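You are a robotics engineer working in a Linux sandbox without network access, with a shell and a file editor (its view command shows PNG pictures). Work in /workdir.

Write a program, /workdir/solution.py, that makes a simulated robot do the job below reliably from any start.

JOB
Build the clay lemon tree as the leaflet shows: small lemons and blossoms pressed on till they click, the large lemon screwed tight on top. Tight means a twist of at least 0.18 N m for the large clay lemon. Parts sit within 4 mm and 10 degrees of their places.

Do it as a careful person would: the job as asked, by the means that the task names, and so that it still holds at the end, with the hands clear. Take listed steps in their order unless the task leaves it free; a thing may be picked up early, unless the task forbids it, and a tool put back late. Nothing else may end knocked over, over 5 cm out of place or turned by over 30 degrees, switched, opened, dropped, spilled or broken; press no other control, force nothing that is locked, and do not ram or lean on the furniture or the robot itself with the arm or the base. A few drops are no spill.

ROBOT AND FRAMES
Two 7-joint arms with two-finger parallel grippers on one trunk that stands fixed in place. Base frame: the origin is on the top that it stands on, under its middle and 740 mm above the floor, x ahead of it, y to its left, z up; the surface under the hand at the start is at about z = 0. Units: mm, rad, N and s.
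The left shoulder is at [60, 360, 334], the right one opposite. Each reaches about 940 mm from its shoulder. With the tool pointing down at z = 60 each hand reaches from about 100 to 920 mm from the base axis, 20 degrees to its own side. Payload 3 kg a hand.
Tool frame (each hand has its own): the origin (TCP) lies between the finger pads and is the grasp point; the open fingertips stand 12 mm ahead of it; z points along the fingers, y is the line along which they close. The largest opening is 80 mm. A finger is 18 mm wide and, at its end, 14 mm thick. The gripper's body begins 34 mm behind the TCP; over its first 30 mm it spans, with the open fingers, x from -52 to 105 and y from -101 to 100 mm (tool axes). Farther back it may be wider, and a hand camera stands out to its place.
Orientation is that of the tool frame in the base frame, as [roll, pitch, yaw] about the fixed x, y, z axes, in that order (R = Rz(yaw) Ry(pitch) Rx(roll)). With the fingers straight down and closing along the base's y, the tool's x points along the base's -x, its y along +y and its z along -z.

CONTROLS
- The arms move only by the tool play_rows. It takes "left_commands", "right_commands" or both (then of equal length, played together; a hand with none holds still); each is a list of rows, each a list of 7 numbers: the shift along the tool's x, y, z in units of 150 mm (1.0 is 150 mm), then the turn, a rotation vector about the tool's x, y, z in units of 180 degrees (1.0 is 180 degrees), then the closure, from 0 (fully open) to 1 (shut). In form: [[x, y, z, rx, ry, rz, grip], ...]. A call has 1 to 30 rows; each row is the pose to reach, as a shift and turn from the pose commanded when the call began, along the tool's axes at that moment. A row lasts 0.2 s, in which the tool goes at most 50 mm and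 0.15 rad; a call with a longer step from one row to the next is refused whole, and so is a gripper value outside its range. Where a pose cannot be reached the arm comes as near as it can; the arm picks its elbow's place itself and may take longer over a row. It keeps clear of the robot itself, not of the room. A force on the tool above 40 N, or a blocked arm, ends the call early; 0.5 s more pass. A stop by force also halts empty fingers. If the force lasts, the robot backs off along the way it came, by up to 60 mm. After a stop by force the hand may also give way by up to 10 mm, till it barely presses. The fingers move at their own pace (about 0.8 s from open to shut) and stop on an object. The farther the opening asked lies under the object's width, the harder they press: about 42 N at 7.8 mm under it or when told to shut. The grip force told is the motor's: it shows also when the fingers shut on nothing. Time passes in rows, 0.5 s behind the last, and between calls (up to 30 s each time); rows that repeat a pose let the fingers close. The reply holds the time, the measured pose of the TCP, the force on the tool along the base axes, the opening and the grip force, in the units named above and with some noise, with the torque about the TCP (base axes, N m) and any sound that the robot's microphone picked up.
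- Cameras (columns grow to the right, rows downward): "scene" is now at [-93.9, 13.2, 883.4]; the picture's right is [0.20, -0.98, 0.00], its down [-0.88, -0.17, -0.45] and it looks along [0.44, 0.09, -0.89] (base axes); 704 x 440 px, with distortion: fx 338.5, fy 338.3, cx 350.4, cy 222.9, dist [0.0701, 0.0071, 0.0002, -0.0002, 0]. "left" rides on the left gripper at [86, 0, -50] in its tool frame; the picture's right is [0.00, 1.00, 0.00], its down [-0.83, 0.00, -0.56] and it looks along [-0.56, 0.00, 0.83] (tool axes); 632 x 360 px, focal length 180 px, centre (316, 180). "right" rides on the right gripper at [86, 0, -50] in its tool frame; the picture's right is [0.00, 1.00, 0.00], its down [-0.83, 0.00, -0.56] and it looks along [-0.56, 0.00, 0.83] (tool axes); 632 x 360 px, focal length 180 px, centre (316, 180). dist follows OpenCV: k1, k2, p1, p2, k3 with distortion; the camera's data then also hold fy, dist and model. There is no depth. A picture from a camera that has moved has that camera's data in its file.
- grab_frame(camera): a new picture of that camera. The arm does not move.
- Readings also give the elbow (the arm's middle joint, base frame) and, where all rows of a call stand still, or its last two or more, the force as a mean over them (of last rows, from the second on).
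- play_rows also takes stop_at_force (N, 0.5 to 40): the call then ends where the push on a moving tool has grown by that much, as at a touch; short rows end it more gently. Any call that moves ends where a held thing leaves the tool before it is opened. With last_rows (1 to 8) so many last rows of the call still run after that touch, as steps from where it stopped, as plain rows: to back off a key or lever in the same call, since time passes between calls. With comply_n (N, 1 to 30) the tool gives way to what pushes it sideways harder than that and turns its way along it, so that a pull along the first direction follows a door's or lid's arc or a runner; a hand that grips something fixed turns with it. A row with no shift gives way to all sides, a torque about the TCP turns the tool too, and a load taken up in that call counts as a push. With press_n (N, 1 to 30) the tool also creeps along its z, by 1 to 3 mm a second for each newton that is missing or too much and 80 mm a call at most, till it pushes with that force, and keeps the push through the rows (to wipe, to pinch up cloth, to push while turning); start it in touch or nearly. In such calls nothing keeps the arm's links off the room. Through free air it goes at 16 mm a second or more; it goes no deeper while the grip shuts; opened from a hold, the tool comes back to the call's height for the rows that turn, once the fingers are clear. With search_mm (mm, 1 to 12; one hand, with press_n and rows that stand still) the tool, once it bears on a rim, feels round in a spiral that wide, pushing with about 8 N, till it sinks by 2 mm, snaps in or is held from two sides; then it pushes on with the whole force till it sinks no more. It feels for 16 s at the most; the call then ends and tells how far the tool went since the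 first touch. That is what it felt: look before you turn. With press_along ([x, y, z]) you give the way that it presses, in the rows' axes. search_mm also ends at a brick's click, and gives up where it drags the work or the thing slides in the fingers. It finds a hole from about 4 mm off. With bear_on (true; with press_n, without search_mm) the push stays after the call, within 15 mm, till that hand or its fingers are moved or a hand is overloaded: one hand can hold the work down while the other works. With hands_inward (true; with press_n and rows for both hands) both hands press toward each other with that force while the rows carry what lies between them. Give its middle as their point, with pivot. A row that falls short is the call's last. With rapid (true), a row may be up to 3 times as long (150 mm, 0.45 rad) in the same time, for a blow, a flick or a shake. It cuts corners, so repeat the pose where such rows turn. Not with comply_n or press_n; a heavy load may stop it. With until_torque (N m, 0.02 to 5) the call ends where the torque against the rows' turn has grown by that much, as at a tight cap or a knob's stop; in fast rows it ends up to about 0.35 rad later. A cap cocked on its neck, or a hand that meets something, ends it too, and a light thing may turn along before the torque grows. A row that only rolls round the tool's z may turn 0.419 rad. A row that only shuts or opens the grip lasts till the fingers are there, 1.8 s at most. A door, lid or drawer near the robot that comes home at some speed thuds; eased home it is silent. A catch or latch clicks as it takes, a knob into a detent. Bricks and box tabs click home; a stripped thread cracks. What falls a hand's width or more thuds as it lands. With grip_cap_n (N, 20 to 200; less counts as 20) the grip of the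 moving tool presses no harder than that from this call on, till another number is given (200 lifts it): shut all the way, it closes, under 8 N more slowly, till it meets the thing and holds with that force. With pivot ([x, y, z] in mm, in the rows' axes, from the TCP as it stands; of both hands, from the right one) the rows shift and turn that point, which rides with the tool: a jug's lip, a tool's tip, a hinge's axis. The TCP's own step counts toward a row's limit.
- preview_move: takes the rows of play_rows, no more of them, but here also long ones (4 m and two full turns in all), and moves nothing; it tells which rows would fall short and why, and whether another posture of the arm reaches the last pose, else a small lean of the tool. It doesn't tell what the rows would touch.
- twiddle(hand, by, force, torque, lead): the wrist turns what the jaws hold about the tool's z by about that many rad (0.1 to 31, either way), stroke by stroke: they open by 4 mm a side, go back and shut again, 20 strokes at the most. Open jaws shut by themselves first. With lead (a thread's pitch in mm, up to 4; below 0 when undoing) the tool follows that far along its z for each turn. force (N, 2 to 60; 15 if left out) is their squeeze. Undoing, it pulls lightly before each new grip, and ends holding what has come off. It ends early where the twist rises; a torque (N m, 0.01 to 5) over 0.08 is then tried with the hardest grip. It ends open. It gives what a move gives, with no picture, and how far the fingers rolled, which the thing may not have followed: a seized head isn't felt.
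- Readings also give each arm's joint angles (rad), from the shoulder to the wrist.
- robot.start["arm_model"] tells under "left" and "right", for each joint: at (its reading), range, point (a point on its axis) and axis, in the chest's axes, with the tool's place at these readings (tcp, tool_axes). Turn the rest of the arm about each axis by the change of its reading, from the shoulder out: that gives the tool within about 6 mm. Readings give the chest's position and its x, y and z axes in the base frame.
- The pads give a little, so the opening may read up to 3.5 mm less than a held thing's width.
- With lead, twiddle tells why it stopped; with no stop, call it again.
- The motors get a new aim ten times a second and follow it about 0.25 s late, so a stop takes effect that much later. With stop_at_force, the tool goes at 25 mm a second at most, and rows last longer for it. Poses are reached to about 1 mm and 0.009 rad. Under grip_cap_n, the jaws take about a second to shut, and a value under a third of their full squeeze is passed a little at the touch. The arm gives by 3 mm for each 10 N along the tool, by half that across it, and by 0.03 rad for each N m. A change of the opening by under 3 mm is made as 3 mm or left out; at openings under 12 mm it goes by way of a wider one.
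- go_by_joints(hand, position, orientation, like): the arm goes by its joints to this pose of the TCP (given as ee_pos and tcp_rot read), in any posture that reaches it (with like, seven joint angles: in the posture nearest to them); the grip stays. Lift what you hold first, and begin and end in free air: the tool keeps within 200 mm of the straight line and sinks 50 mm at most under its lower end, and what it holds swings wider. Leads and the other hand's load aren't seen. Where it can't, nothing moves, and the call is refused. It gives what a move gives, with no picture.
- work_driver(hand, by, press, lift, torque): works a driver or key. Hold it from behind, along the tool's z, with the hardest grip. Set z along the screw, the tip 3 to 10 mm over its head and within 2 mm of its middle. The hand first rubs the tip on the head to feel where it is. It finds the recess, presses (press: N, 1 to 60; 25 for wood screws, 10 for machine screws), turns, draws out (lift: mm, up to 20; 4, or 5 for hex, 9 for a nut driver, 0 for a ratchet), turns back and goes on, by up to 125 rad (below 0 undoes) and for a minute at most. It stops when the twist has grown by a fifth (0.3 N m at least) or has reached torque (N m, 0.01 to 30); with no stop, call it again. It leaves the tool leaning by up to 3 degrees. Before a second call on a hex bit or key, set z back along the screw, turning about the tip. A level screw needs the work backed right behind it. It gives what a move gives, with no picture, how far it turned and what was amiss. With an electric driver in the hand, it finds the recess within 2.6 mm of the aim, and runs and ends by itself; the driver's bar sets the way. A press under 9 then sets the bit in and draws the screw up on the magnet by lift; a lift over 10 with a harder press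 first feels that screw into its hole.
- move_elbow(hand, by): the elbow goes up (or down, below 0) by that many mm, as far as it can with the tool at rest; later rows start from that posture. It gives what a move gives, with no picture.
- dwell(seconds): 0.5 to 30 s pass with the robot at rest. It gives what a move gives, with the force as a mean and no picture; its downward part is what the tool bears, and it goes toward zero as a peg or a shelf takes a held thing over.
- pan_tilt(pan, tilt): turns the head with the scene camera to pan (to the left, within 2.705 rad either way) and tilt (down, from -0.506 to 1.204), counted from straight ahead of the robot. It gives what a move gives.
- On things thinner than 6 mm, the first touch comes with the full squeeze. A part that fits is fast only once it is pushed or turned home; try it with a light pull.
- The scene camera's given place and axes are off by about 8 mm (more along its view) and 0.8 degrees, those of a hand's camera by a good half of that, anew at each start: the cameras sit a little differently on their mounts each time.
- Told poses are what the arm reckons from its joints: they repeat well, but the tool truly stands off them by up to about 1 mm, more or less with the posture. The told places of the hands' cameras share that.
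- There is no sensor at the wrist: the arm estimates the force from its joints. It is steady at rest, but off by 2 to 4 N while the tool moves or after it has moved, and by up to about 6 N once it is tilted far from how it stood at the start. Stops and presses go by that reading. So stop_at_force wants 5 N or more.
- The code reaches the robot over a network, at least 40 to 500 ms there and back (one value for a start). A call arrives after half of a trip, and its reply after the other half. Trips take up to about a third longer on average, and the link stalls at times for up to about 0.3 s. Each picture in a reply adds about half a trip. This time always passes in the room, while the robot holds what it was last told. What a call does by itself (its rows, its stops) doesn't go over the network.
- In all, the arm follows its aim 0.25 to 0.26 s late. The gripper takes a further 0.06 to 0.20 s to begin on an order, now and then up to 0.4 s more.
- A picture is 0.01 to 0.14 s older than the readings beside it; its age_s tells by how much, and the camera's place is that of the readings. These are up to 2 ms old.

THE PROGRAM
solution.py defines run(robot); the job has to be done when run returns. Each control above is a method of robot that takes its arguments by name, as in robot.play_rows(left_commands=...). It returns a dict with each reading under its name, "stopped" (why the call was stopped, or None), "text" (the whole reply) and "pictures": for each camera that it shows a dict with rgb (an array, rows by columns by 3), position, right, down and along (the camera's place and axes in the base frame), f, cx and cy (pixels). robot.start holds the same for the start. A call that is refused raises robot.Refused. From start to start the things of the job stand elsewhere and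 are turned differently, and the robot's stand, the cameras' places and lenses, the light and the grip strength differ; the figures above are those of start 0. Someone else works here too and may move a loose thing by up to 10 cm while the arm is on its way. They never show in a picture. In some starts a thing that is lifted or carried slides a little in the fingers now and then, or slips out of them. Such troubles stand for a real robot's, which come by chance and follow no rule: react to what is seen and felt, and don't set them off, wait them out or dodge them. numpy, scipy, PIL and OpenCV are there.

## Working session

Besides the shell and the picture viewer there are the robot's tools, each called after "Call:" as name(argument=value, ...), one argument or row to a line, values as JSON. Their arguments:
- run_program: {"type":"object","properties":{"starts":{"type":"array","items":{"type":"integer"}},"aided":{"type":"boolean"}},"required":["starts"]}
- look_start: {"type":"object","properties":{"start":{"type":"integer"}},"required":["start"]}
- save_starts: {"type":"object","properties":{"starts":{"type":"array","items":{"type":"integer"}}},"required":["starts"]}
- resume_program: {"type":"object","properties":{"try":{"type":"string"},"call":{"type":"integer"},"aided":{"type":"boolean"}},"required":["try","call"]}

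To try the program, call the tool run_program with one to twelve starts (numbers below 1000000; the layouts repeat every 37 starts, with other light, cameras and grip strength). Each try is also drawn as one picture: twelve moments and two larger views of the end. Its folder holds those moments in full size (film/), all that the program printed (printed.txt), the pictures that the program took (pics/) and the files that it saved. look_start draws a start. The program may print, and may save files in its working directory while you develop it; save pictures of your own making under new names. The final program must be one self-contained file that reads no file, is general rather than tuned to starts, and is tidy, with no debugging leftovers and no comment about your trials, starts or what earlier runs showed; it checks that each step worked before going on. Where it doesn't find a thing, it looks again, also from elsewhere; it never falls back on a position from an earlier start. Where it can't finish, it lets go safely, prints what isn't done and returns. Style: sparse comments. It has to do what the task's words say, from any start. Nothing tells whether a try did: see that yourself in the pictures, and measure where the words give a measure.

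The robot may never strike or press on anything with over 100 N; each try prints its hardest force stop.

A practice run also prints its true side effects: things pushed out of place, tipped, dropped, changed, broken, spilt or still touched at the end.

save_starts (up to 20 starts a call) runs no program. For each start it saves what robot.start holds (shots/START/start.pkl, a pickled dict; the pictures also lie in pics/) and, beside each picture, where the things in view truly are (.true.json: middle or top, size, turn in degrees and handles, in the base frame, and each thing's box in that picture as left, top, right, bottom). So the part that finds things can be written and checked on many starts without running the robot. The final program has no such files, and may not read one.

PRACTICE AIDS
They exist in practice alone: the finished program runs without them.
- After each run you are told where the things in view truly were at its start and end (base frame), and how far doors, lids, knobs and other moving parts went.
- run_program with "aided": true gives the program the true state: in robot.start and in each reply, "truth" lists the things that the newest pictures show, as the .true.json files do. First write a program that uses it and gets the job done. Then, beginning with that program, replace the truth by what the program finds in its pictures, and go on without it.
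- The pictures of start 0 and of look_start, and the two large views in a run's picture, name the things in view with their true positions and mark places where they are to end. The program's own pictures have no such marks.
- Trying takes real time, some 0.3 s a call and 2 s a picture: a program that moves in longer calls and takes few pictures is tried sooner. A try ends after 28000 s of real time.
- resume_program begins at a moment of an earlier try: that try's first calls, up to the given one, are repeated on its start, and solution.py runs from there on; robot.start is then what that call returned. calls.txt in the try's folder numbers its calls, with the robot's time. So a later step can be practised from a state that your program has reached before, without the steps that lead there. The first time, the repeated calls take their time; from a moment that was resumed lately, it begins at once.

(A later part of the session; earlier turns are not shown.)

```bash
cd /workdir; cat src/h_plan.py src/j_rig.py
```

```text
# ---------------------------------------------------------------- choosing grasps

@dataclass(eq=False)
class Goal:
    """Where a part is let go; it comes in along the way and may be spun about its axis by any of the spins."""
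    pose: Pose
    way: np.ndarray
    spins: np.ndarray
    cost: float = 0.0
    peg: int = None


@dataclass
class Option:
    """A tool pose, the way in from its approach pose, and the posture for that approach."""
    cost: float
    tool: Pose = None
    way: np.ndarray = None
    gap: float = 0.0
    part: Part = None
    goal: Goal = None
    width: float = 0.0
    leeway: float = 0.0
    arm: Arm = None
    q: np.ndarray = None

    @property
    def above(self):
        return self.tool.moved(-self.way)


NOTHING = Option(np.inf)
SPINS = np.arange(24) * np.pi / 12
FINE_SPINS = np.arange(48) * np.pi / 24
LEANS = deg([0, 15, -15, 30, -30, 45, -45, 60, -60, 75, -75, 90, -90])
ALL_LEANS = deg(np.arange(-165, 181, 15))
SOCKET = 15.0
LEAN_TOLL = {LEMON: 2.0, BLOSSOM: 4.0, BIG_BRANCH: 3.0, SMALL_BRANCH: 3.0, BIG_LEMON: 1.5, LONG_TRUNK: 1.0, SHORT_TRUNK: 1.0}
# How far the fingers stay short of the middle, and how much wider they open than the part, each with its cost.
DEPTHS = ((0, 0.0), (3, 0.7), (6, 1.5), (8.5, 4.0))
MARGINS = ((16, 0.0), (9, 1.0), (5, 4.0))


def best_option(arm, candidates, obstacles, load=NO_BALLS, limit=np.inf):
    """The cheapest of the candidates that leaves the hand and the arm clear all the way in."""
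    candidates = [replace(c, cost=c.cost + arm.distrust(c.tool)) for c in candidates if c.cost < limit]
    for gap in sorted({c.gap for c in candidates}):
        group = [c for c in candidates if c.gap == gap]
        p, R, way = (np.array(values) for values in zip(*[(c.tool.p, c.tool.R, c.way) for c in group]))
        least = np.full(len(group), 1e3)
        for share in (0, 0.2, 0.4, 0.7, 1):
            live = least > 1
            if live.any():
                room = arm.hand_gaps(p[live] - way[live] * share, R[live], gap, obstacles, load if share == 1 else NO_BALLS)
                least[live] = np.minimum(least[live], room)
        for c, room in zip(group, least):
            c.cost = c.cost + 0.06 * max(8 - room, 0) ** 2 if room > 1 else np.inf
    queue = sorted(candidates, key=lambda c: c.cost)
    best = NOTHING
    while queue and queue[0].cost + 0.7 < min(best.cost, limit):
        batch, queue = [c for c in queue[:16] if c.cost < limit], queue[16:]
        for c, q, cost in zip(batch, *arm.postures([[c.above, c.tool] for c in batch], obstacles)):
            if c.cost + cost < min(best.cost, limit):
                best = replace(c, cost=c.cost + cost, arm=arm, q=q)
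    return best


def easiest(arms, candidates, obstacles, limit=np.inf):
    return min((best_option(arm, candidates, obstacles, limit=limit) for arm in arms), key=lambda option: option.cost)


def grasps(part, lean, spin=0.0, skew=0.0):
    """Ways to take the part with the tool leaning that much from its axis.

    The spin is counted from the twigs or petals. With a skew, the hand is turned about the vertical afterwards.
    """
    shape, height, width = part.shape, part.shape.waist, part.shape.width
    poses, spins = [level_frame(part.pose)], FINE_SPINS if part.lies else SPINS
    if shape.pegs:
        poses, spins, height = [part.pose], QUARTERS, 8 + 12 * np.cos(lean) + 9 * abs(np.sin(lean))
    elif skew:
        height = shape.height / 2
    elif shape is BLOSSOM and np.cos(lean) < -0.3:
        height, width = 1.0, SOCKET
    elif shape is BLOSSOM and not part.lies:
        poses, spins = [part.pose], np.arange(10) * np.pi / 5
    elif shape in TRUNKS:
        poses.append(poses[0] @ Pose(Z * shape.height, DOWN))
    found = []
    for pose, about in itertools.product(poses, spins + spin):
        middle, R = pose @ (Z * height), turn(Z * skew) @ pose.R @ tool_axes(about, lean)
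        if R[2, 2] > -0.4 or abs(R[2, 1]) > 0.55:
            continue
        if skew:
            extent = (pose @ shape.points - middle) @ R[:, 1]
            middle, width = middle + R[:, 1] * (extent.min() + extent.max()) / 2, float(np.round(np.ptp(extent)))
        way = -50 * unit(Z - R[:, 1] * R[2, 1])
        for (back, shallow), (margin, narrow) in itertools.product(DEPTHS[:1] if shape.pegs else DEPTHS, MARGINS):
            cost, tool = 6 * abs(R[2, 1]) + shallow + narrow, Pose(middle - R[:, 2] * back, R)
            found.append(Option(cost, tool, way, width + margin, replace(part, pose=pose), width=width, leeway=0.3 * width if skew else 4.0))
    return found


def mounting_turns(part):
    """Cost, lean, spin and skew of the grasps in which the part can be put on the tree."""
    spins = [(0.0, 0)]
    if part.shape.pegs:
        spins = [(0.0, spin) for spin in range(0, 90, 15)]
    elif part.shape is BLOSSOM and not part.lies:
        spins += [(1.5, 9), (1.5, -9), (2.5, 18)]
    return [(LEAN_TOLL[part.shape] * abs(lean) + 0.2 * (lean < 0) + cost, lean, deg(spin), 0.0) for lean in LEANS for cost, spin in spins]


def shifting_turns(part):
    """The same for all grasps that lift the part; those between the usual ones are tried last."""
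    turns = [(cost, spin, 0) for cost, lean, spin, _ in mounting_turns(part) if not lean]
    if not part.lies:
        turns += [(6.0, deg(spin), 0) for spin in (5, -5)]
    elif part.shape in (LEMON, BIG_LEMON):
        turns += [(6.0 if skew % 30 else 3.0, 0.0, skew) for skew in range(-75, 91, 15) if skew]
    else:
        turns += [(3.0, 0.0, 90), (6.0, 0.0, 15), (6.0, 0.0, -15), (8.0, 0.0, 30), (8.0, 0.0, -30)]
    return [(cost + rare, lean + deg(off), spin, deg(skew)) for lean in ALL_LEANS for cost, spin, skew in turns for rare, off in ((0, 0), (5, 7.5))]


def placings(held, goals, gap):
    """Tool poses that bring the held part to the goals."""
    found = []
    for goal in goals:
        for spin in goal.spins:
            pose = goal.pose @ Pose(R=turn(Z * spin))
            tool = pose @ held.pose.inv()
            if tool.R[2, 2] < 0.3 and abs(tool.R[2, 1]) < 0.35:
                found.append(Option(goal.cost + 3 * abs(tool.R[2, 1]), tool, goal.way, gap, replace(held, pose=pose), goal))
    return found


def plan_transfer(arms, part, goals, obstacles, turns, limit=np.inf):
    """The best grasp from which the same arm can bring the part to one of the goals with some room to spare."""
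    around = np.vstack([obstacles, part.balls - (0, 0, 0, 4)])
    best = NOTHING
    for (cost, lean, spin, skew), arm in itertools.product(sorted(turns), sorted(arms, key=lambda a: norm(a.shoulder - part.centre))):
        spare = min(best.cost, limit) - cost
        if spare < 2:
            break
        pick = best_option(arm, grasps(part, lean, spin, skew), around, limit=spare - 2)
        if pick is not NOTHING:
            held = replace(part, pose=pick.tool.inv() @ pick.part.pose)
            place = best_option(arm, placings(held, goals, pick.width + 10), obstacles + (0, 0, 0, 1), held.balls, spare - pick.cost - 0.5)
            if place is not NOTHING:
                best = replace(pick, cost=cost + pick.cost + place.cost)
    return best


def plan_view(arms, target, obstacles, earlier=()):
    """A close view of the target with a free line of sight, from a side not used in the earlier views."""
    sights = obstacles[norm(obstacles[:, :3] - target) > 30]
    best = NOTHING
    for arm in sorted(arms, key=lambda a: a.parked):
        candidates = []
        for distance, lean, yaw in itertools.product((150, 200, 270), deg([0, 25, 55, -25]), SPINS[::2]):
            tool = arm.aim(target, distance, yaw, lean)
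            eye = tool @ arm.mount.p
            line = np.linspace(target, eye, 16)[None, 2:]
            cost = (distance - 150) / 30 + 4 * (lean - 0.2) ** 2 + 2 * (lean < 0) + arm.parked + 0.4 * np.clip(16 - ball_gaps(line, np.zeros(14), sights)[0], 0, 20)
            cost += sum(8 * max(0.9 - angle(eye - target, view.pose.p - target), 0) for view in earlier)
            candidates.append(Option(cost, tool, np.zeros(3), arm.gap))
        option = best_option(arm, candidates, obstacles + (0, 0, 0, 15), limit=best.cost)
        best = option if option.cost < best.cost else best
    return best

# ---------------------------------------------------------------- keeping track of the table

SURVEY = [((480, 270), 420, 0, 0), ((300, 250), 350, 0, 25), ((330, 100), 410, 60, 0),
          ((350, 200), 390, -80, 10), ((200, 130), 400, -170, 5), ((180, 160), 380, -25, 50)]


class Rig:
    def __init__(self, robot):
        self.robot, self.state = robot, dict(robot.start)
        self.room = Room()
        self.loose, self.tree = [], []
        self.arms = [Arm(self, 'left'), Arm(self, 'right')]
        self.random = np.random.default_rng(1)

    def call(self, name, **arguments):
        try:
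            reply = getattr(self.robot, name)(**arguments)
        except self.robot.Refused as refusal:
            raise NoWay(f'refused: {refusal}') from refusal
        self.state.update(reply)
        return reply

    def obstacles(self, but=None):
        return np.vstack([self.room.edges()] + [part.balls for part in self.loose + self.tree if part is not but])

    def overview(self):
        """Parks both arms and finds the room and the pot roughly, with the head's camera."""
        for arm in self.arms:
            arm.set_gap(OPEN)
            arm.line(Pose((400, arm.side * max(200, abs(arm.pose.p[1])), max(420, arm.pose.p[2])), DOWN))
        for arm in self.arms:
            arm.park()
        self.call('pan_tilt', pan=0.0, tilt=1.15)
        view = View(self.robot.grab_frame(camera='scene')['pictures']['scene'])
        view.adjust(Pose(), white_balance([view]))
        self.room.corner = find_corner([view]) + (-20, 10, 0)
        self.room.pot = find_pot([view])

    def sweep(self, arm, vary):
        """Pictures of the arm's half of the table; with vary, from other places."""
        views = []
        arm.set_gap(OPEN)
        for (x, y), distance, yaw, lean in SURVEY:
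            dx, dy, further, around = vary * self.random.uniform((-90, -90, -110, -40), (60, 150, 0, 40))
            target = np.array([x + dx, arm.side * (y + dy), 0])
            for rise in (0, 50, 100):
                tool = arm.aim(target, distance + further + rise, arm.side * deg(yaw + around), deg(lean))
                if arm.hand_gaps(tool.p[None], tool.R[None], OPEN, self.obstacles())[0] > 30:
                    with contextlib.suppress(NoWay):
                        arm.travel(tool)
                        views.append(arm.look())
                    break
        return views

    def calibrated_sweep(self, arm):
        views = []
        for attempt in range(4):
            views += self.sweep(arm, attempt > 0)
            with contextlib.suppress(Trouble):
                arm.correction, doubt = calibrate(views)
                if doubt < 1.3:
                    arm.balance = white_balance(views)
                    for view in views:
                        view.adjust(arm.correction, arm.balance)
                    return views
        raise Trouble(f'the {arm.name} camera could not be calibrated')

    def measure(self):
        views = [view for arm in self.arms[::-1] for view in self.calibrated_sweep(arm)]
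        self.room.corner = find_corner(views)
        self.room.leaflet = find_leaflet(views, self.room)
        self.survey(views)

    def survey(self, views=None):
        """Finds the pot, the boards and the parts that are not on the tree yet."""
        found, last_seen = [], self.loose
        for attempt in range(4):
            views = views or [view for arm in sorted(self.arms, key=lambda a: a.parked) for view in self.sweep(arm, attempt > 0)]
            if not attempt:
                self.locate_pot(views)
                self.room.boards = [board for board in find_boards(views, self.room) if board.score > 0.15]
            for view, part in itertools.product(views, self.tree):
                for _, points in part.shape.pieces:
                    view.screen(part.pose @ points)
            found, views = find_parts(views, self.room, self.tree, found, last_seen), None
            self.loose = found + [part for part in last_seen if not any(overlap(part, p) for p in found)]
            if sum(part.score > SURE for part in found) + len(self.tree) == sum(KIT.values()):
                break
        self.loose = found

    def locate_pot(self, views):
        near = fit(self.room.pot, views, (8, 8, 0.5), 0.002, 0.2, (10, 7, 4, 2, 1.5), self.tree)
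        pot = max(near, find_pot(views, self.tree), key=lambda p: p.score + 0.1 * (p is near))
        if pot.score < 0.15:
            raise Trouble('the pot was not found')
        self.move_pot(pot)

    def move_pot(self, pot):
        old = self.room.pot.pose
        pot.pose = pot.pose @ Pose(R=turn(Z * np.round((old.yaw - pot.pose.yaw) / QUARTERS[1]) * QUARTERS[1]))
        for part in self.tree:
            part.pose = pot.pose @ old.inv() @ part.pose
        self.room.pot = pot

    def close_views(self, target, count=2, earlier=()):
        views = list(earlier)
        for _ in range(count + 3):
            option = plan_view(self.arms, target, self.obstacles(), views)
            if option is not NOTHING and option.arm.approach(option):
                views.append(option.arm.look())
            if option is NOTHING or len(views) == count:
                break
        return views

    def inspect(self, part):
        """Measures a loose part and its neighbours from close by, till it is clear how it lies."""
        for arm in self.arms:
            if arm.gap < 70:
                arm.set_gap(OPEN)
        others, views = [other for other in self.loose + self.tree if other is not part], []
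        for count in (2, 3, 4):
            views = self.close_views(part.centre, count, views)
            if not views:
                return
            if part.shape.pegs:
                seen = fit(part, views, 3, 0.1, 0.1, (5, 3, 2, 1.5), nearby(part, others))
            else:
                spot = part.pose @ (Z * part.shape.height / 2) * (X + Y) + Z * (part.pose @ part.shape.points)[:, 2].min()
                seen = identify(part.shape, spot, views, others, [part.pose])
            seen = settle(seen, views, self.room, nearby(seen, others))
            if seen.score < 0.3:
                raise Trouble(f'the {part.shape.name} is not where it was')
            doubtful = part.shape in (LEMON, BIG_LEMON) and seen.lies and sum(end_vote(seen, view) for view in views) < 0.9
            if len(views) > 1 and not doubtful:
                break
        part.pose, part.score = seen.pose, seen.score
        for other in self.loose:
            if other is not part and norm(other.centre - part.centre) < 70:
                seen = fit(other, views, 2, 0.1, 0.2, (3, 2), [part])
                other.pose = seen.pose if seen.score > 0.4 else other.pose

    def free_spots(self, part):
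        """Open, flat places away from the tree, the nearest first."""
        spots = GRID[::5, ::5].reshape(-1, 3)
        spots = spots[(spots[:, 0] > 150) & (spots[:, 0] < 480) & (np.abs(spots[:, 1]) < 420)]
        spots = spots + Z * self.room.floor(spots)[:, None]
        size = part.shape.half[0]
        ring = lathe([(size + 14, 0)], sides=12)
        flat = np.all(self.room.floor(spots[:, None] + ring) == spots[:, 2:], 1)
        room = np.minimum(ball_gaps(spots[:, None] + Z * 15, np.zeros(1), self.obstacles(part)), self.room.wall_distance(spots + Z * 60) - 40) - size
        from_rod = norm((spots - self.room.pot.pose.p)[:, :2])
        from_arms = np.min([norm((spots - arm.shoulder)[:, :2]) for arm in self.arms], 0)
        cost = np.maximum(50 - room, 0) / 8 + np.maximum(240 - from_rod, 0) / 15 + np.maximum(280 - from_arms, 0) / 30
        cost += np.maximum(200 - self.room.wall_distance(spots + Z * 160), 0) / 60
        cost = np.where(flat & (room > 8), cost + norm(spots - part.centre) / 400 + self.random.uniform(0, 0.5, len(spots)), np.inf)
        chosen = []
        while len(chosen) < 4 and np.isfinite(cost.min()):
            chosen.append((spots[cost.argmin()], cost.min()))
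            cost[norm(spots - chosen[-1][0]) < 90] = np.inf
        return chosen
```

```bash
cd /workdir; cat src/f_shapes.py src/g_fit.py
```

```text
# ---------------------------------------------------------------- the parts' shapes

def lathe(profile, at=(0, 0, 0), sides=24):
    a = np.arange(sides) * 2 * np.pi / sides
    return np.array([(r * np.cos(t), r * np.sin(t), z) for r, z in profile for t in a]) + at


def oval(radius, half_length, middle, low, high, rings=15):
    z = middle - half_length * np.cos(np.linspace(*np.arccos(np.clip((middle - np.array([low, high])) / half_length, -1, 1)), rings))
    return lathe(zip(radius * np.sqrt(np.maximum(1 - ((z - middle) / half_length) ** 2, 0)), z), sides=32)


def brick(low, high):
    return np.array(list(itertools.product(*zip(low, high))), float)


def spun(points, a):
    return np.asarray(points, float) @ turn(Z * a).T


@dataclass(eq=False)
class Shape:
    """A part in its own frame: the origin is the mouth of its hole, z is its axis."""
    name: str
    pieces: list
    balls: np.ndarray
    waist: float = 0.0
    width: float = 0.0
    height: float = 0.0
    tilts: tuple = (0,)
    pegs: list = field(default_factory=list)

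    def __post_init__(self):
        self.points = np.vstack([points for _, points in self.pieces])
        self.half = np.abs(self.points).max(0)


def lemon_shape(name, width, length, waist, height, nub, hole):
    pieces = [('yellow', oval(width / 2, length / 2, waist, 0, waist + length / 2)),
              ('yellow', lathe([(nub * 1.2, height - nub * 1.6), (nub * 0.85, height - nub * 0.6), (nub * 0.4, height)], sides=12)),
              ('dark', lathe([(hole, 0)], sides=12))]
    cover = np.vstack([balls(Z * waist, width / 2), balls([Z * (waist + k * length / 6) for k in (-1, 1)], width * 0.43),
                       balls(Z * (height - nub), nub)])
    return Shape(name, pieces, cover, waist, width, height, (0, 85))


def trunk_shape(name, height):
    rims = balls(lathe([(8, 3), (8, height - 3)], sides=8), 3.5)
    pieces = [('brown', lathe([(10.7, 0), (10.7, height)]))] + [('dark', lathe([(6.2, z)], sides=16)) for z in (0, height)]
    return Shape(name, pieces, np.vstack([chain_of_balls(Z * 10.5, Z * max(height - 10.5, 10.5), 11, 5), rims]), height / 2, 22, height, (0, 90))


def blossom_shape(socket=7.4, neck=11.9, top=20.9, reach=15.2, lobe=5.3, eye=3.9):
    pieces = [('green', lathe([(socket - 1, 0), (socket, 1.5), (socket, neck)])),
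              ('white', lathe([(socket, neck), (10, top - 1.5), (10, top)])), ('yellow', oval(eye, 3.0, top, top, top + 2.9, 4))]
    petals = [heading((k + 0.5) * 2 * np.pi / 5) * (reach - lobe) for k in range(5)]
    pieces += [('white', np.vstack([lathe([(lobe, top - 1.5), (lobe, top)], at, 12), lathe([(socket / 2, neck)], unit(at) * socket / 2, 6)]))
               for at in petals]
    cover = np.vstack([balls(Z * 7, 7.5), balls(Z * 15, 8), balls(np.add(petals, Z * 18), 5)])
    return Shape('blossom', pieces, cover, top - 1.5, 28, 21, (0, 68, 180))


def branch_shape(name, arms, leaves, leaf, hub=(12.6, 18.0), cup=(8.1, 9.0), twig=(3.3, 6.3)):
    """Arms: colour, bearing, radius, peg radius and peg top. Leaf: root, tip, half width and height."""
    pieces, cover, pegs = [('brown', lathe([(hub[0], 0), hub]))], [balls(lathe([(7, 9)], sides=6), 8)], []
    for colour, bearing, radius, thick, top in arms:
        at = heading(bearing) * radius
        pieces += [('brown', spun(brick((hub[0], -twig[0], 1), (radius - cup[0], twig[0], twig[1])), bearing)),
                   (colour, lathe([(cup[0], 0), cup], at)),
                   (colour, lathe([(thick, cup[1]), (thick, top - 1.5), (thick - 1, top)], at, 12))]
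        cover += [chain_of_balls(unit(at) * 16 + Z * 4, at + Z * 4, 4, 8), balls(at + Z * 4, 8.5), balls(at + Z * (top - 3), 3.5)]
        pegs.append((colour, at + Z * cup[1]))
    root, tip, half, z = leaf
    along = np.linspace(0, 1, 13)
    blade = np.array([(root + (tip - root) * k, side * half * np.sin(np.pi * k ** 0.85) ** 0.85, z) for k in along for side in (-1, 1)])
    for bearing in leaves:
        pieces.append(('green', spun(blade, bearing)))
        cover.append(balls(spun(np.vstack([blade[2:-1], blade[4:-4:2] * (1, 0, 1)]), bearing), 2.5))
    return Shape(name, pieces, np.vstack(cover), hub[1] - 4, 2 * hub[0], hub[1], pegs=pegs)


def pot_shape(rim=53.7, skirt=51.5, soil=45.9, rod=3.9, shoulder=183.5, tip=2.7, top=POT_TOP):
    pieces = [('blue', brick((-rim, -rim, skirt), (rim, rim, top))), ('soil', brick((-soil, -soil, top), (soil, soil, top + 0.2))),
              ('steel', brick((-rod, -rod, top), (rod, rod, shoulder))),
              ('steel', lathe([(tip, shoulder + 3), (tip, ROD_TOP - 1), (tip - 1, ROD_TOP)], sides=12))]
    corners = [np.array([a * (rim - 3), b * (rim - 3), top - 4]) for a, b in ((1, 1), (1, -1), (-1, -1), (-1, 1))]
    cover = [chain_of_balls(corner, end, 5, 8) for i, corner in enumerate(corners) for end in (corners[i - 1], corner * (X + Y))]
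    cover += [chain_of_balls(Z * top, Z * (shoulder - 3), 5.7), chain_of_balls(Z * shoulder, Z * (ROD_TOP - 3), 3.5)]
    return Shape('pot', pieces, np.vstack(cover))


def board_shape(half, pegs, thick):
    """The origin lies on the table; pegs are given from the middle."""
    cover = np.vstack([chain_of_balls((x, y, BOARD_TOP + 2), (x, y, BOARD_TOP + 8), thick) for x, y in pegs])
    return Shape('board', [('wood', brick((-half[0], -half[1], 0), (*half, BOARD_TOP)))], cover)


QUARTERS = np.arange(4) * np.pi / 2
LEMON = lemon_shape('small lemon', 31, 42.2, 19.3, 43.6, 5.2, 4.4)
BIG_LEMON = lemon_shape('large lemon', 42, 56.5, 27.6, 60, 7.4, 3.8)
LONG_TRUNK, SHORT_TRUNK = trunk_shape('long trunk piece', 36), trunk_shape('short trunk piece', 18)
BLOSSOM = blossom_shape()
BIG_BRANCH = branch_shape('large branch', [('white', a, 74, 2.5, 20) for a in QUARTERS] + [('yellow', a + np.pi / 4, 70, 3.5, 20) for a in QUARTERS],
                          (np.arange(8) + 0.5) * np.pi / 4, (24.2, 92.6, 11.8, 2.7))
SMALL_BRANCH = branch_shape('small branch', [('yellow', a, 46, 3.5, 20) for a in QUARTERS], QUARTERS + np.pi / 4, (11.2, 65, 13, 2.9))
POT = pot_shape()
POT_BODY = brick((-48, -48, 0), (48, 48, 50))
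BOARDS = [board_shape((144.5, 120), [(-112.5, y) for y in (87, 29, -29, -87)], 4.0),
          board_shape((144.5, 129), [(x, y) for x in (-116.5, -58.5, -0.5, 57.5) for y in (86, 28, -30, -88) if x < -50 or y > 0], 3.0)]
TRUNKS, FRUIT = (LONG_TRUNK, SHORT_TRUNK), (LEMON, BLOSSOM)
KIT = {BIG_BRANCH: 1, SMALL_BRANCH: 1, BIG_LEMON: 1, LEMON: 8, BLOSSOM: 4, LONG_TRUNK: 2, SHORT_TRUNK: 1}


@dataclass(eq=False)
class Part:
    shape: Shape
    pose: Pose
    score: float = 0.0
    seat: tuple = (None, None)

    @property
    def centre(self):
        return self.pose @ (Z * self.shape.waist)

    @property
    def balls(self):
        return place_balls(self.pose, self.shape.balls)

    @property
    def tilt(self):
        return angle(self.pose.axis, Z)

    @property
    def flipped(self):
        return replace(self, pose=self.pose @ Pose(Z * 2 * self.shape.waist, DOWN))

    @property
    def lies(self):
        return abs(self.pose.axis[2]) < 0.7


# ---------------------------------------------------------------- fitting shapes to outlines

def ramp(x, low, high):
    return np.clip((x - low) / (high - low), 0, 1)


def colour_map(view, colour):
    """How much each pixel looks like the named colour, from 0 to 1."""
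    if colour not in view.maps:
        image = cv2.GaussianBlur(view.rgb.astype(np.float32), (0, 0), 0.6) * view.balance.astype(np.float32)
        r, g, b = np.moveaxis(image, -1, 0)
        _, usual_g, usual_b = np.moveaxis(view.usual * view.balance, -1, 0)
        warm, tint = (r - g) / (g + 12), (g - b) / (g + 12)
        around = cv2.resize(cv2.medianBlur(cv2.dilate(view.rgb[::4, ::4, 1], np.ones((5, 5))), 9), g.shape[::-1])
        light = g / (around + 5.0)
        view.maps[colour] = np.float32({
            'yellow': lambda: ramp(tint, 0.30, 0.52) * ramp(warm, -0.12, -0.02) * ramp(warm, 0.5, 0.38) * ramp(g, 15, 35),
            'green': lambda: ramp(-warm, 0.04, 0.18) * ramp(tint, -0.04, 0.06),
            'blue': lambda: ramp((b - r) / (b + 12), 0.15, 0.38),
            'brown': lambda: ramp(warm - 0.6 * tint, 0.0, 0.1) * ramp(light, 0.85, 0.6),
            'soil': lambda: ramp((b - r) / (b + 12), 0.3, 0.05),
            'wood': lambda: ramp(tint + warm, 0.1, 0.22) * ramp(tint, 0.5, 0.36) * ramp(light, 0.35, 0.55),
            'white': lambda: ramp(np.abs(tint + 0.03) + np.abs(warm), 0.26, 0.1) * ramp(light, 0.4, 0.95),
            'pale': lambda: np.maximum(ramp(np.abs(tint + 0.03) + np.abs(warm), 0.3, 0.16) * ramp(b / (usual_b + 3), 1.05, 1.2),
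                                       ramp((usual_g - usual_b) / (usual_g + 12) - tint, 0.04, 0.12) * ramp(np.abs(warm), 0.2, 0.12)),
            'steel': lambda: ramp(np.abs(tint) + np.abs(warm), 0.3, 0.12),
            'dark': lambda: ramp(-np.log(light + 0.02), 0, 2.5),
        }[colour]())
    return view.maps[colour]


def sample(image, pixels):
    return cv2.remap(image, np.float32(pixels), None, cv2.INTER_LINEAR, borderMode=cv2.BORDER_REPLICATE)


def outline(shape, pose, view, others=()):
    """Points of the shape, in its own frame, where its outline can be seen, with their normals and colours."""
    drawn = [(colour, local, pose @ local) for colour, local in shape.pieces]
    drawn += [(colour, None, other.pose @ local) for other in others for colour, local in other.shape.pieces]
    colours = np.array([colour for colour, _, _ in drawn] + [''])
    nearness = np.array([-norm(world.mean(0) - view.pose.p) for _, _, world in drawn] + [-np.inf])
    canvas = np.full(view.rgb.shape[:2], -1, np.int16)
    found = []
    for index in np.argsort(nearness[:-1]):
        _, local, world = drawn[index]
        if view.depth(world).min() < 15:
            continue
        pixels = view.project(world)
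        hull = cv2.convexHull(np.float32(pixels), returnPoints=False)[:, 0]
        cv2.fillConvexPoly(canvas, np.int32(np.round(np.clip(pixels[hull], -4e3, 4e3) * 8)), int(index), shift=3)
        if local is not None:
            ring = np.append(hull, hull[0])
            sides = np.diff(pixels[ring], axis=0)
            length = np.concatenate([[0], np.cumsum(norm(sides))])
            at = np.linspace(0, length[-1], int(np.clip(length[-1] / 1.5, 8, 240)), endpoint=False)
            k = np.searchsorted(length, at, 'right') - 1
            part = ((at - length[k]) / (length[k + 1] - length[k]))[:, None]
            found.append((local[ring[k]] * (1 - part) + local[ring[k + 1]] * part, unit(sides[k, ::-1] * (1, -1)), np.full(len(k), index)))
    if not found:
        return np.zeros((0, 3)), np.zeros((0, 2)), colours[:0]
    points, normals, owner = map(np.concatenate, zip(*found))
    pixels = view.project(pose @ points)
    keep = view.sees(pose @ points, pixels)
    points, normals, owner, pixels = points[keep], normals[keep], owner[keep], pixels[keep]
    inner, outer = (np.round(pixels + normals * step).astype(int)[:, ::-1].T for step in (-0.8, 1.8))
    within, beyond = canvas[tuple(inner)], canvas[tuple(outer)]
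    keep = ((colours[within] == colours[owner]) | (nearness[within] < nearness[owner])) & (colours[beyond] != colours[owner])
    keep &= nearness[beyond] < nearness[owner] + 6
    return points[keep], normals[keep], colours[owner[keep]]


def find_edges(view, pixels, normals, colours, reach):
    """How far along its normal each outline point finds an edge of its colour, and how clear that edge is."""
    steps = np.arange(-reach - 2, reach + 2.01, 0.5)
    lines = pixels[:, None] + normals[:, None] * steps[:, None]
    rgb = sample(view.smooth, lines)
    slope = norm(rgb[:, 2:] - rgb[:, :-2]) / (rgb.mean((1, 2))[:, None] + 30)
    like = np.zeros(lines.shape[:2])
    for colour in set(colours):
        like[colours == colour] = sample(colour_map(view, colour), lines[colours == colour])
    inner, outer = like[:, 1:-7], like[:, 7:-1]
    loose = np.isin(colours, ('white', 'steel', 'dark'))[:, None]
    fall = np.where(loose, inner * (1 - 0.6 * outer), inner - outer)
    here = slope[:, 3:-3]
    peak = (here >= slope[:, 2:-4]) & (here >= slope[:, 4:-2])
    strength = peak * np.maximum(fall, 0) * np.sqrt(np.minimum(here / 0.25, 2.5)) * ramp(here, 0.025, 0.07)
    best = np.argmax(strength * np.exp(-0.4 * (steps[4:-4] / reach) ** 2), 1)
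    rows = np.arange(len(best))
    a, b, c = (slope[rows, best + k] for k in (2, 3, 4))
    shift = steps[4:-4][best] + 0.25 * np.clip((c - a) / np.maximum(2 * b - a - c, 1e-6), -1, 1)
    return shift, ramp(strength[rows, best], 0.05, 0.4)


def fit(part, views, shift, tilt, spin=1.0, reach=(5, 3, 1.5), others=()):
    """The part, moved till its outline lies on the edges in the views, with a score from 0 to 1.

    It is expected within about that shift (mm, by axis), tilt (rad, or sideways and up) and spin; edges are sought within the reach (mm).
    Each view may be off by a little, as the arm's own reckoning is.
    """
    shape, pose = part.shape, part.pose
    centre, level = Z * shape.waist, level_frame(pose).R
    scales = np.array([view.f / max(view.depth(part.centre), 30) for view in views])
    offsets = np.zeros((len(views), 2))
    stiffness = np.diag(np.concatenate([np.full(6, 0.02), np.full(offsets.size, 8.0 if len(views) > 1 else 1e6)]))

    def strain(at):
        twist = level.T @ turn_of(at.R @ part.pose.R.T)
        return np.concatenate([(at @ centre - part.centre) / shift, twist[:2] / tilt, twist[2:] / spin])

    def pixels_of(at, points, k):
        return views[k].project(at @ points) + offsets[k] * scales[k]

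    def misses(at):
        return np.concatenate([(pixels_of(at, points, k) * normals).sum(1) - edge for k, points, normals, edge, *_ in seen])

    def nudged(step):
        return pose.turned(step[:3] / 30, pose @ centre).moved(step[3:6])

    for distance in reach:
        seen = []
        for k, view in enumerate(views):
            points, normals, colours = outline(shape, pose, view, others)
            if len(points):
                pixels, width = pixels_of(pose, points, k), np.clip(np.round(distance * scales[k]), 2, 24)
                found, weight = find_edges(view, pixels, normals, colours, width)
                sway = np.zeros((len(points), offsets.size))
                sway[:, 2 * k:2 * k + 2] = normals * scales[k]
                seen.append((k, points, normals, (pixels * normals).sum(1) + found, weight, np.full(len(found), width), sway))
        if not seen:
            return Part(shape, pose)
        weight, width, sway = (np.concatenate([s[k] for s in seen]) for k in (4, 5, 6))
        miss, off = misses(pose), strain(pose)
        trials = [nudged(step) for step in np.eye(6) * 0.05]
        J = np.column_stack([(misses(t) - miss) / 0.05 for t in trials] + [sway])
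        K = np.column_stack([(strain(t) - off) / 0.05 for t in trials] + [np.zeros((6, offsets.size))])
        pull = K.T @ off + stiffness @ np.append(np.zeros(6), offsets)
        step = np.zeros(len(pull))
        for tolerance in (0.8, 0.45, 0.25, 0.25):
            trust = weight / (1 + ((miss + J @ step) / (width * tolerance)) ** 2) ** 2
            step = -np.linalg.solve(J.T * trust @ J + K.T @ K + stiffness, J.T * trust @ miss + pull)
        pose = nudged(step)
        offsets += step[6:].reshape(-1, 2)
    return Part(shape, pose, float(np.sum(weight * np.exp(-0.5 * (misses(pose) / 0.7) ** 2)) / (len(weight) + 10)))
```

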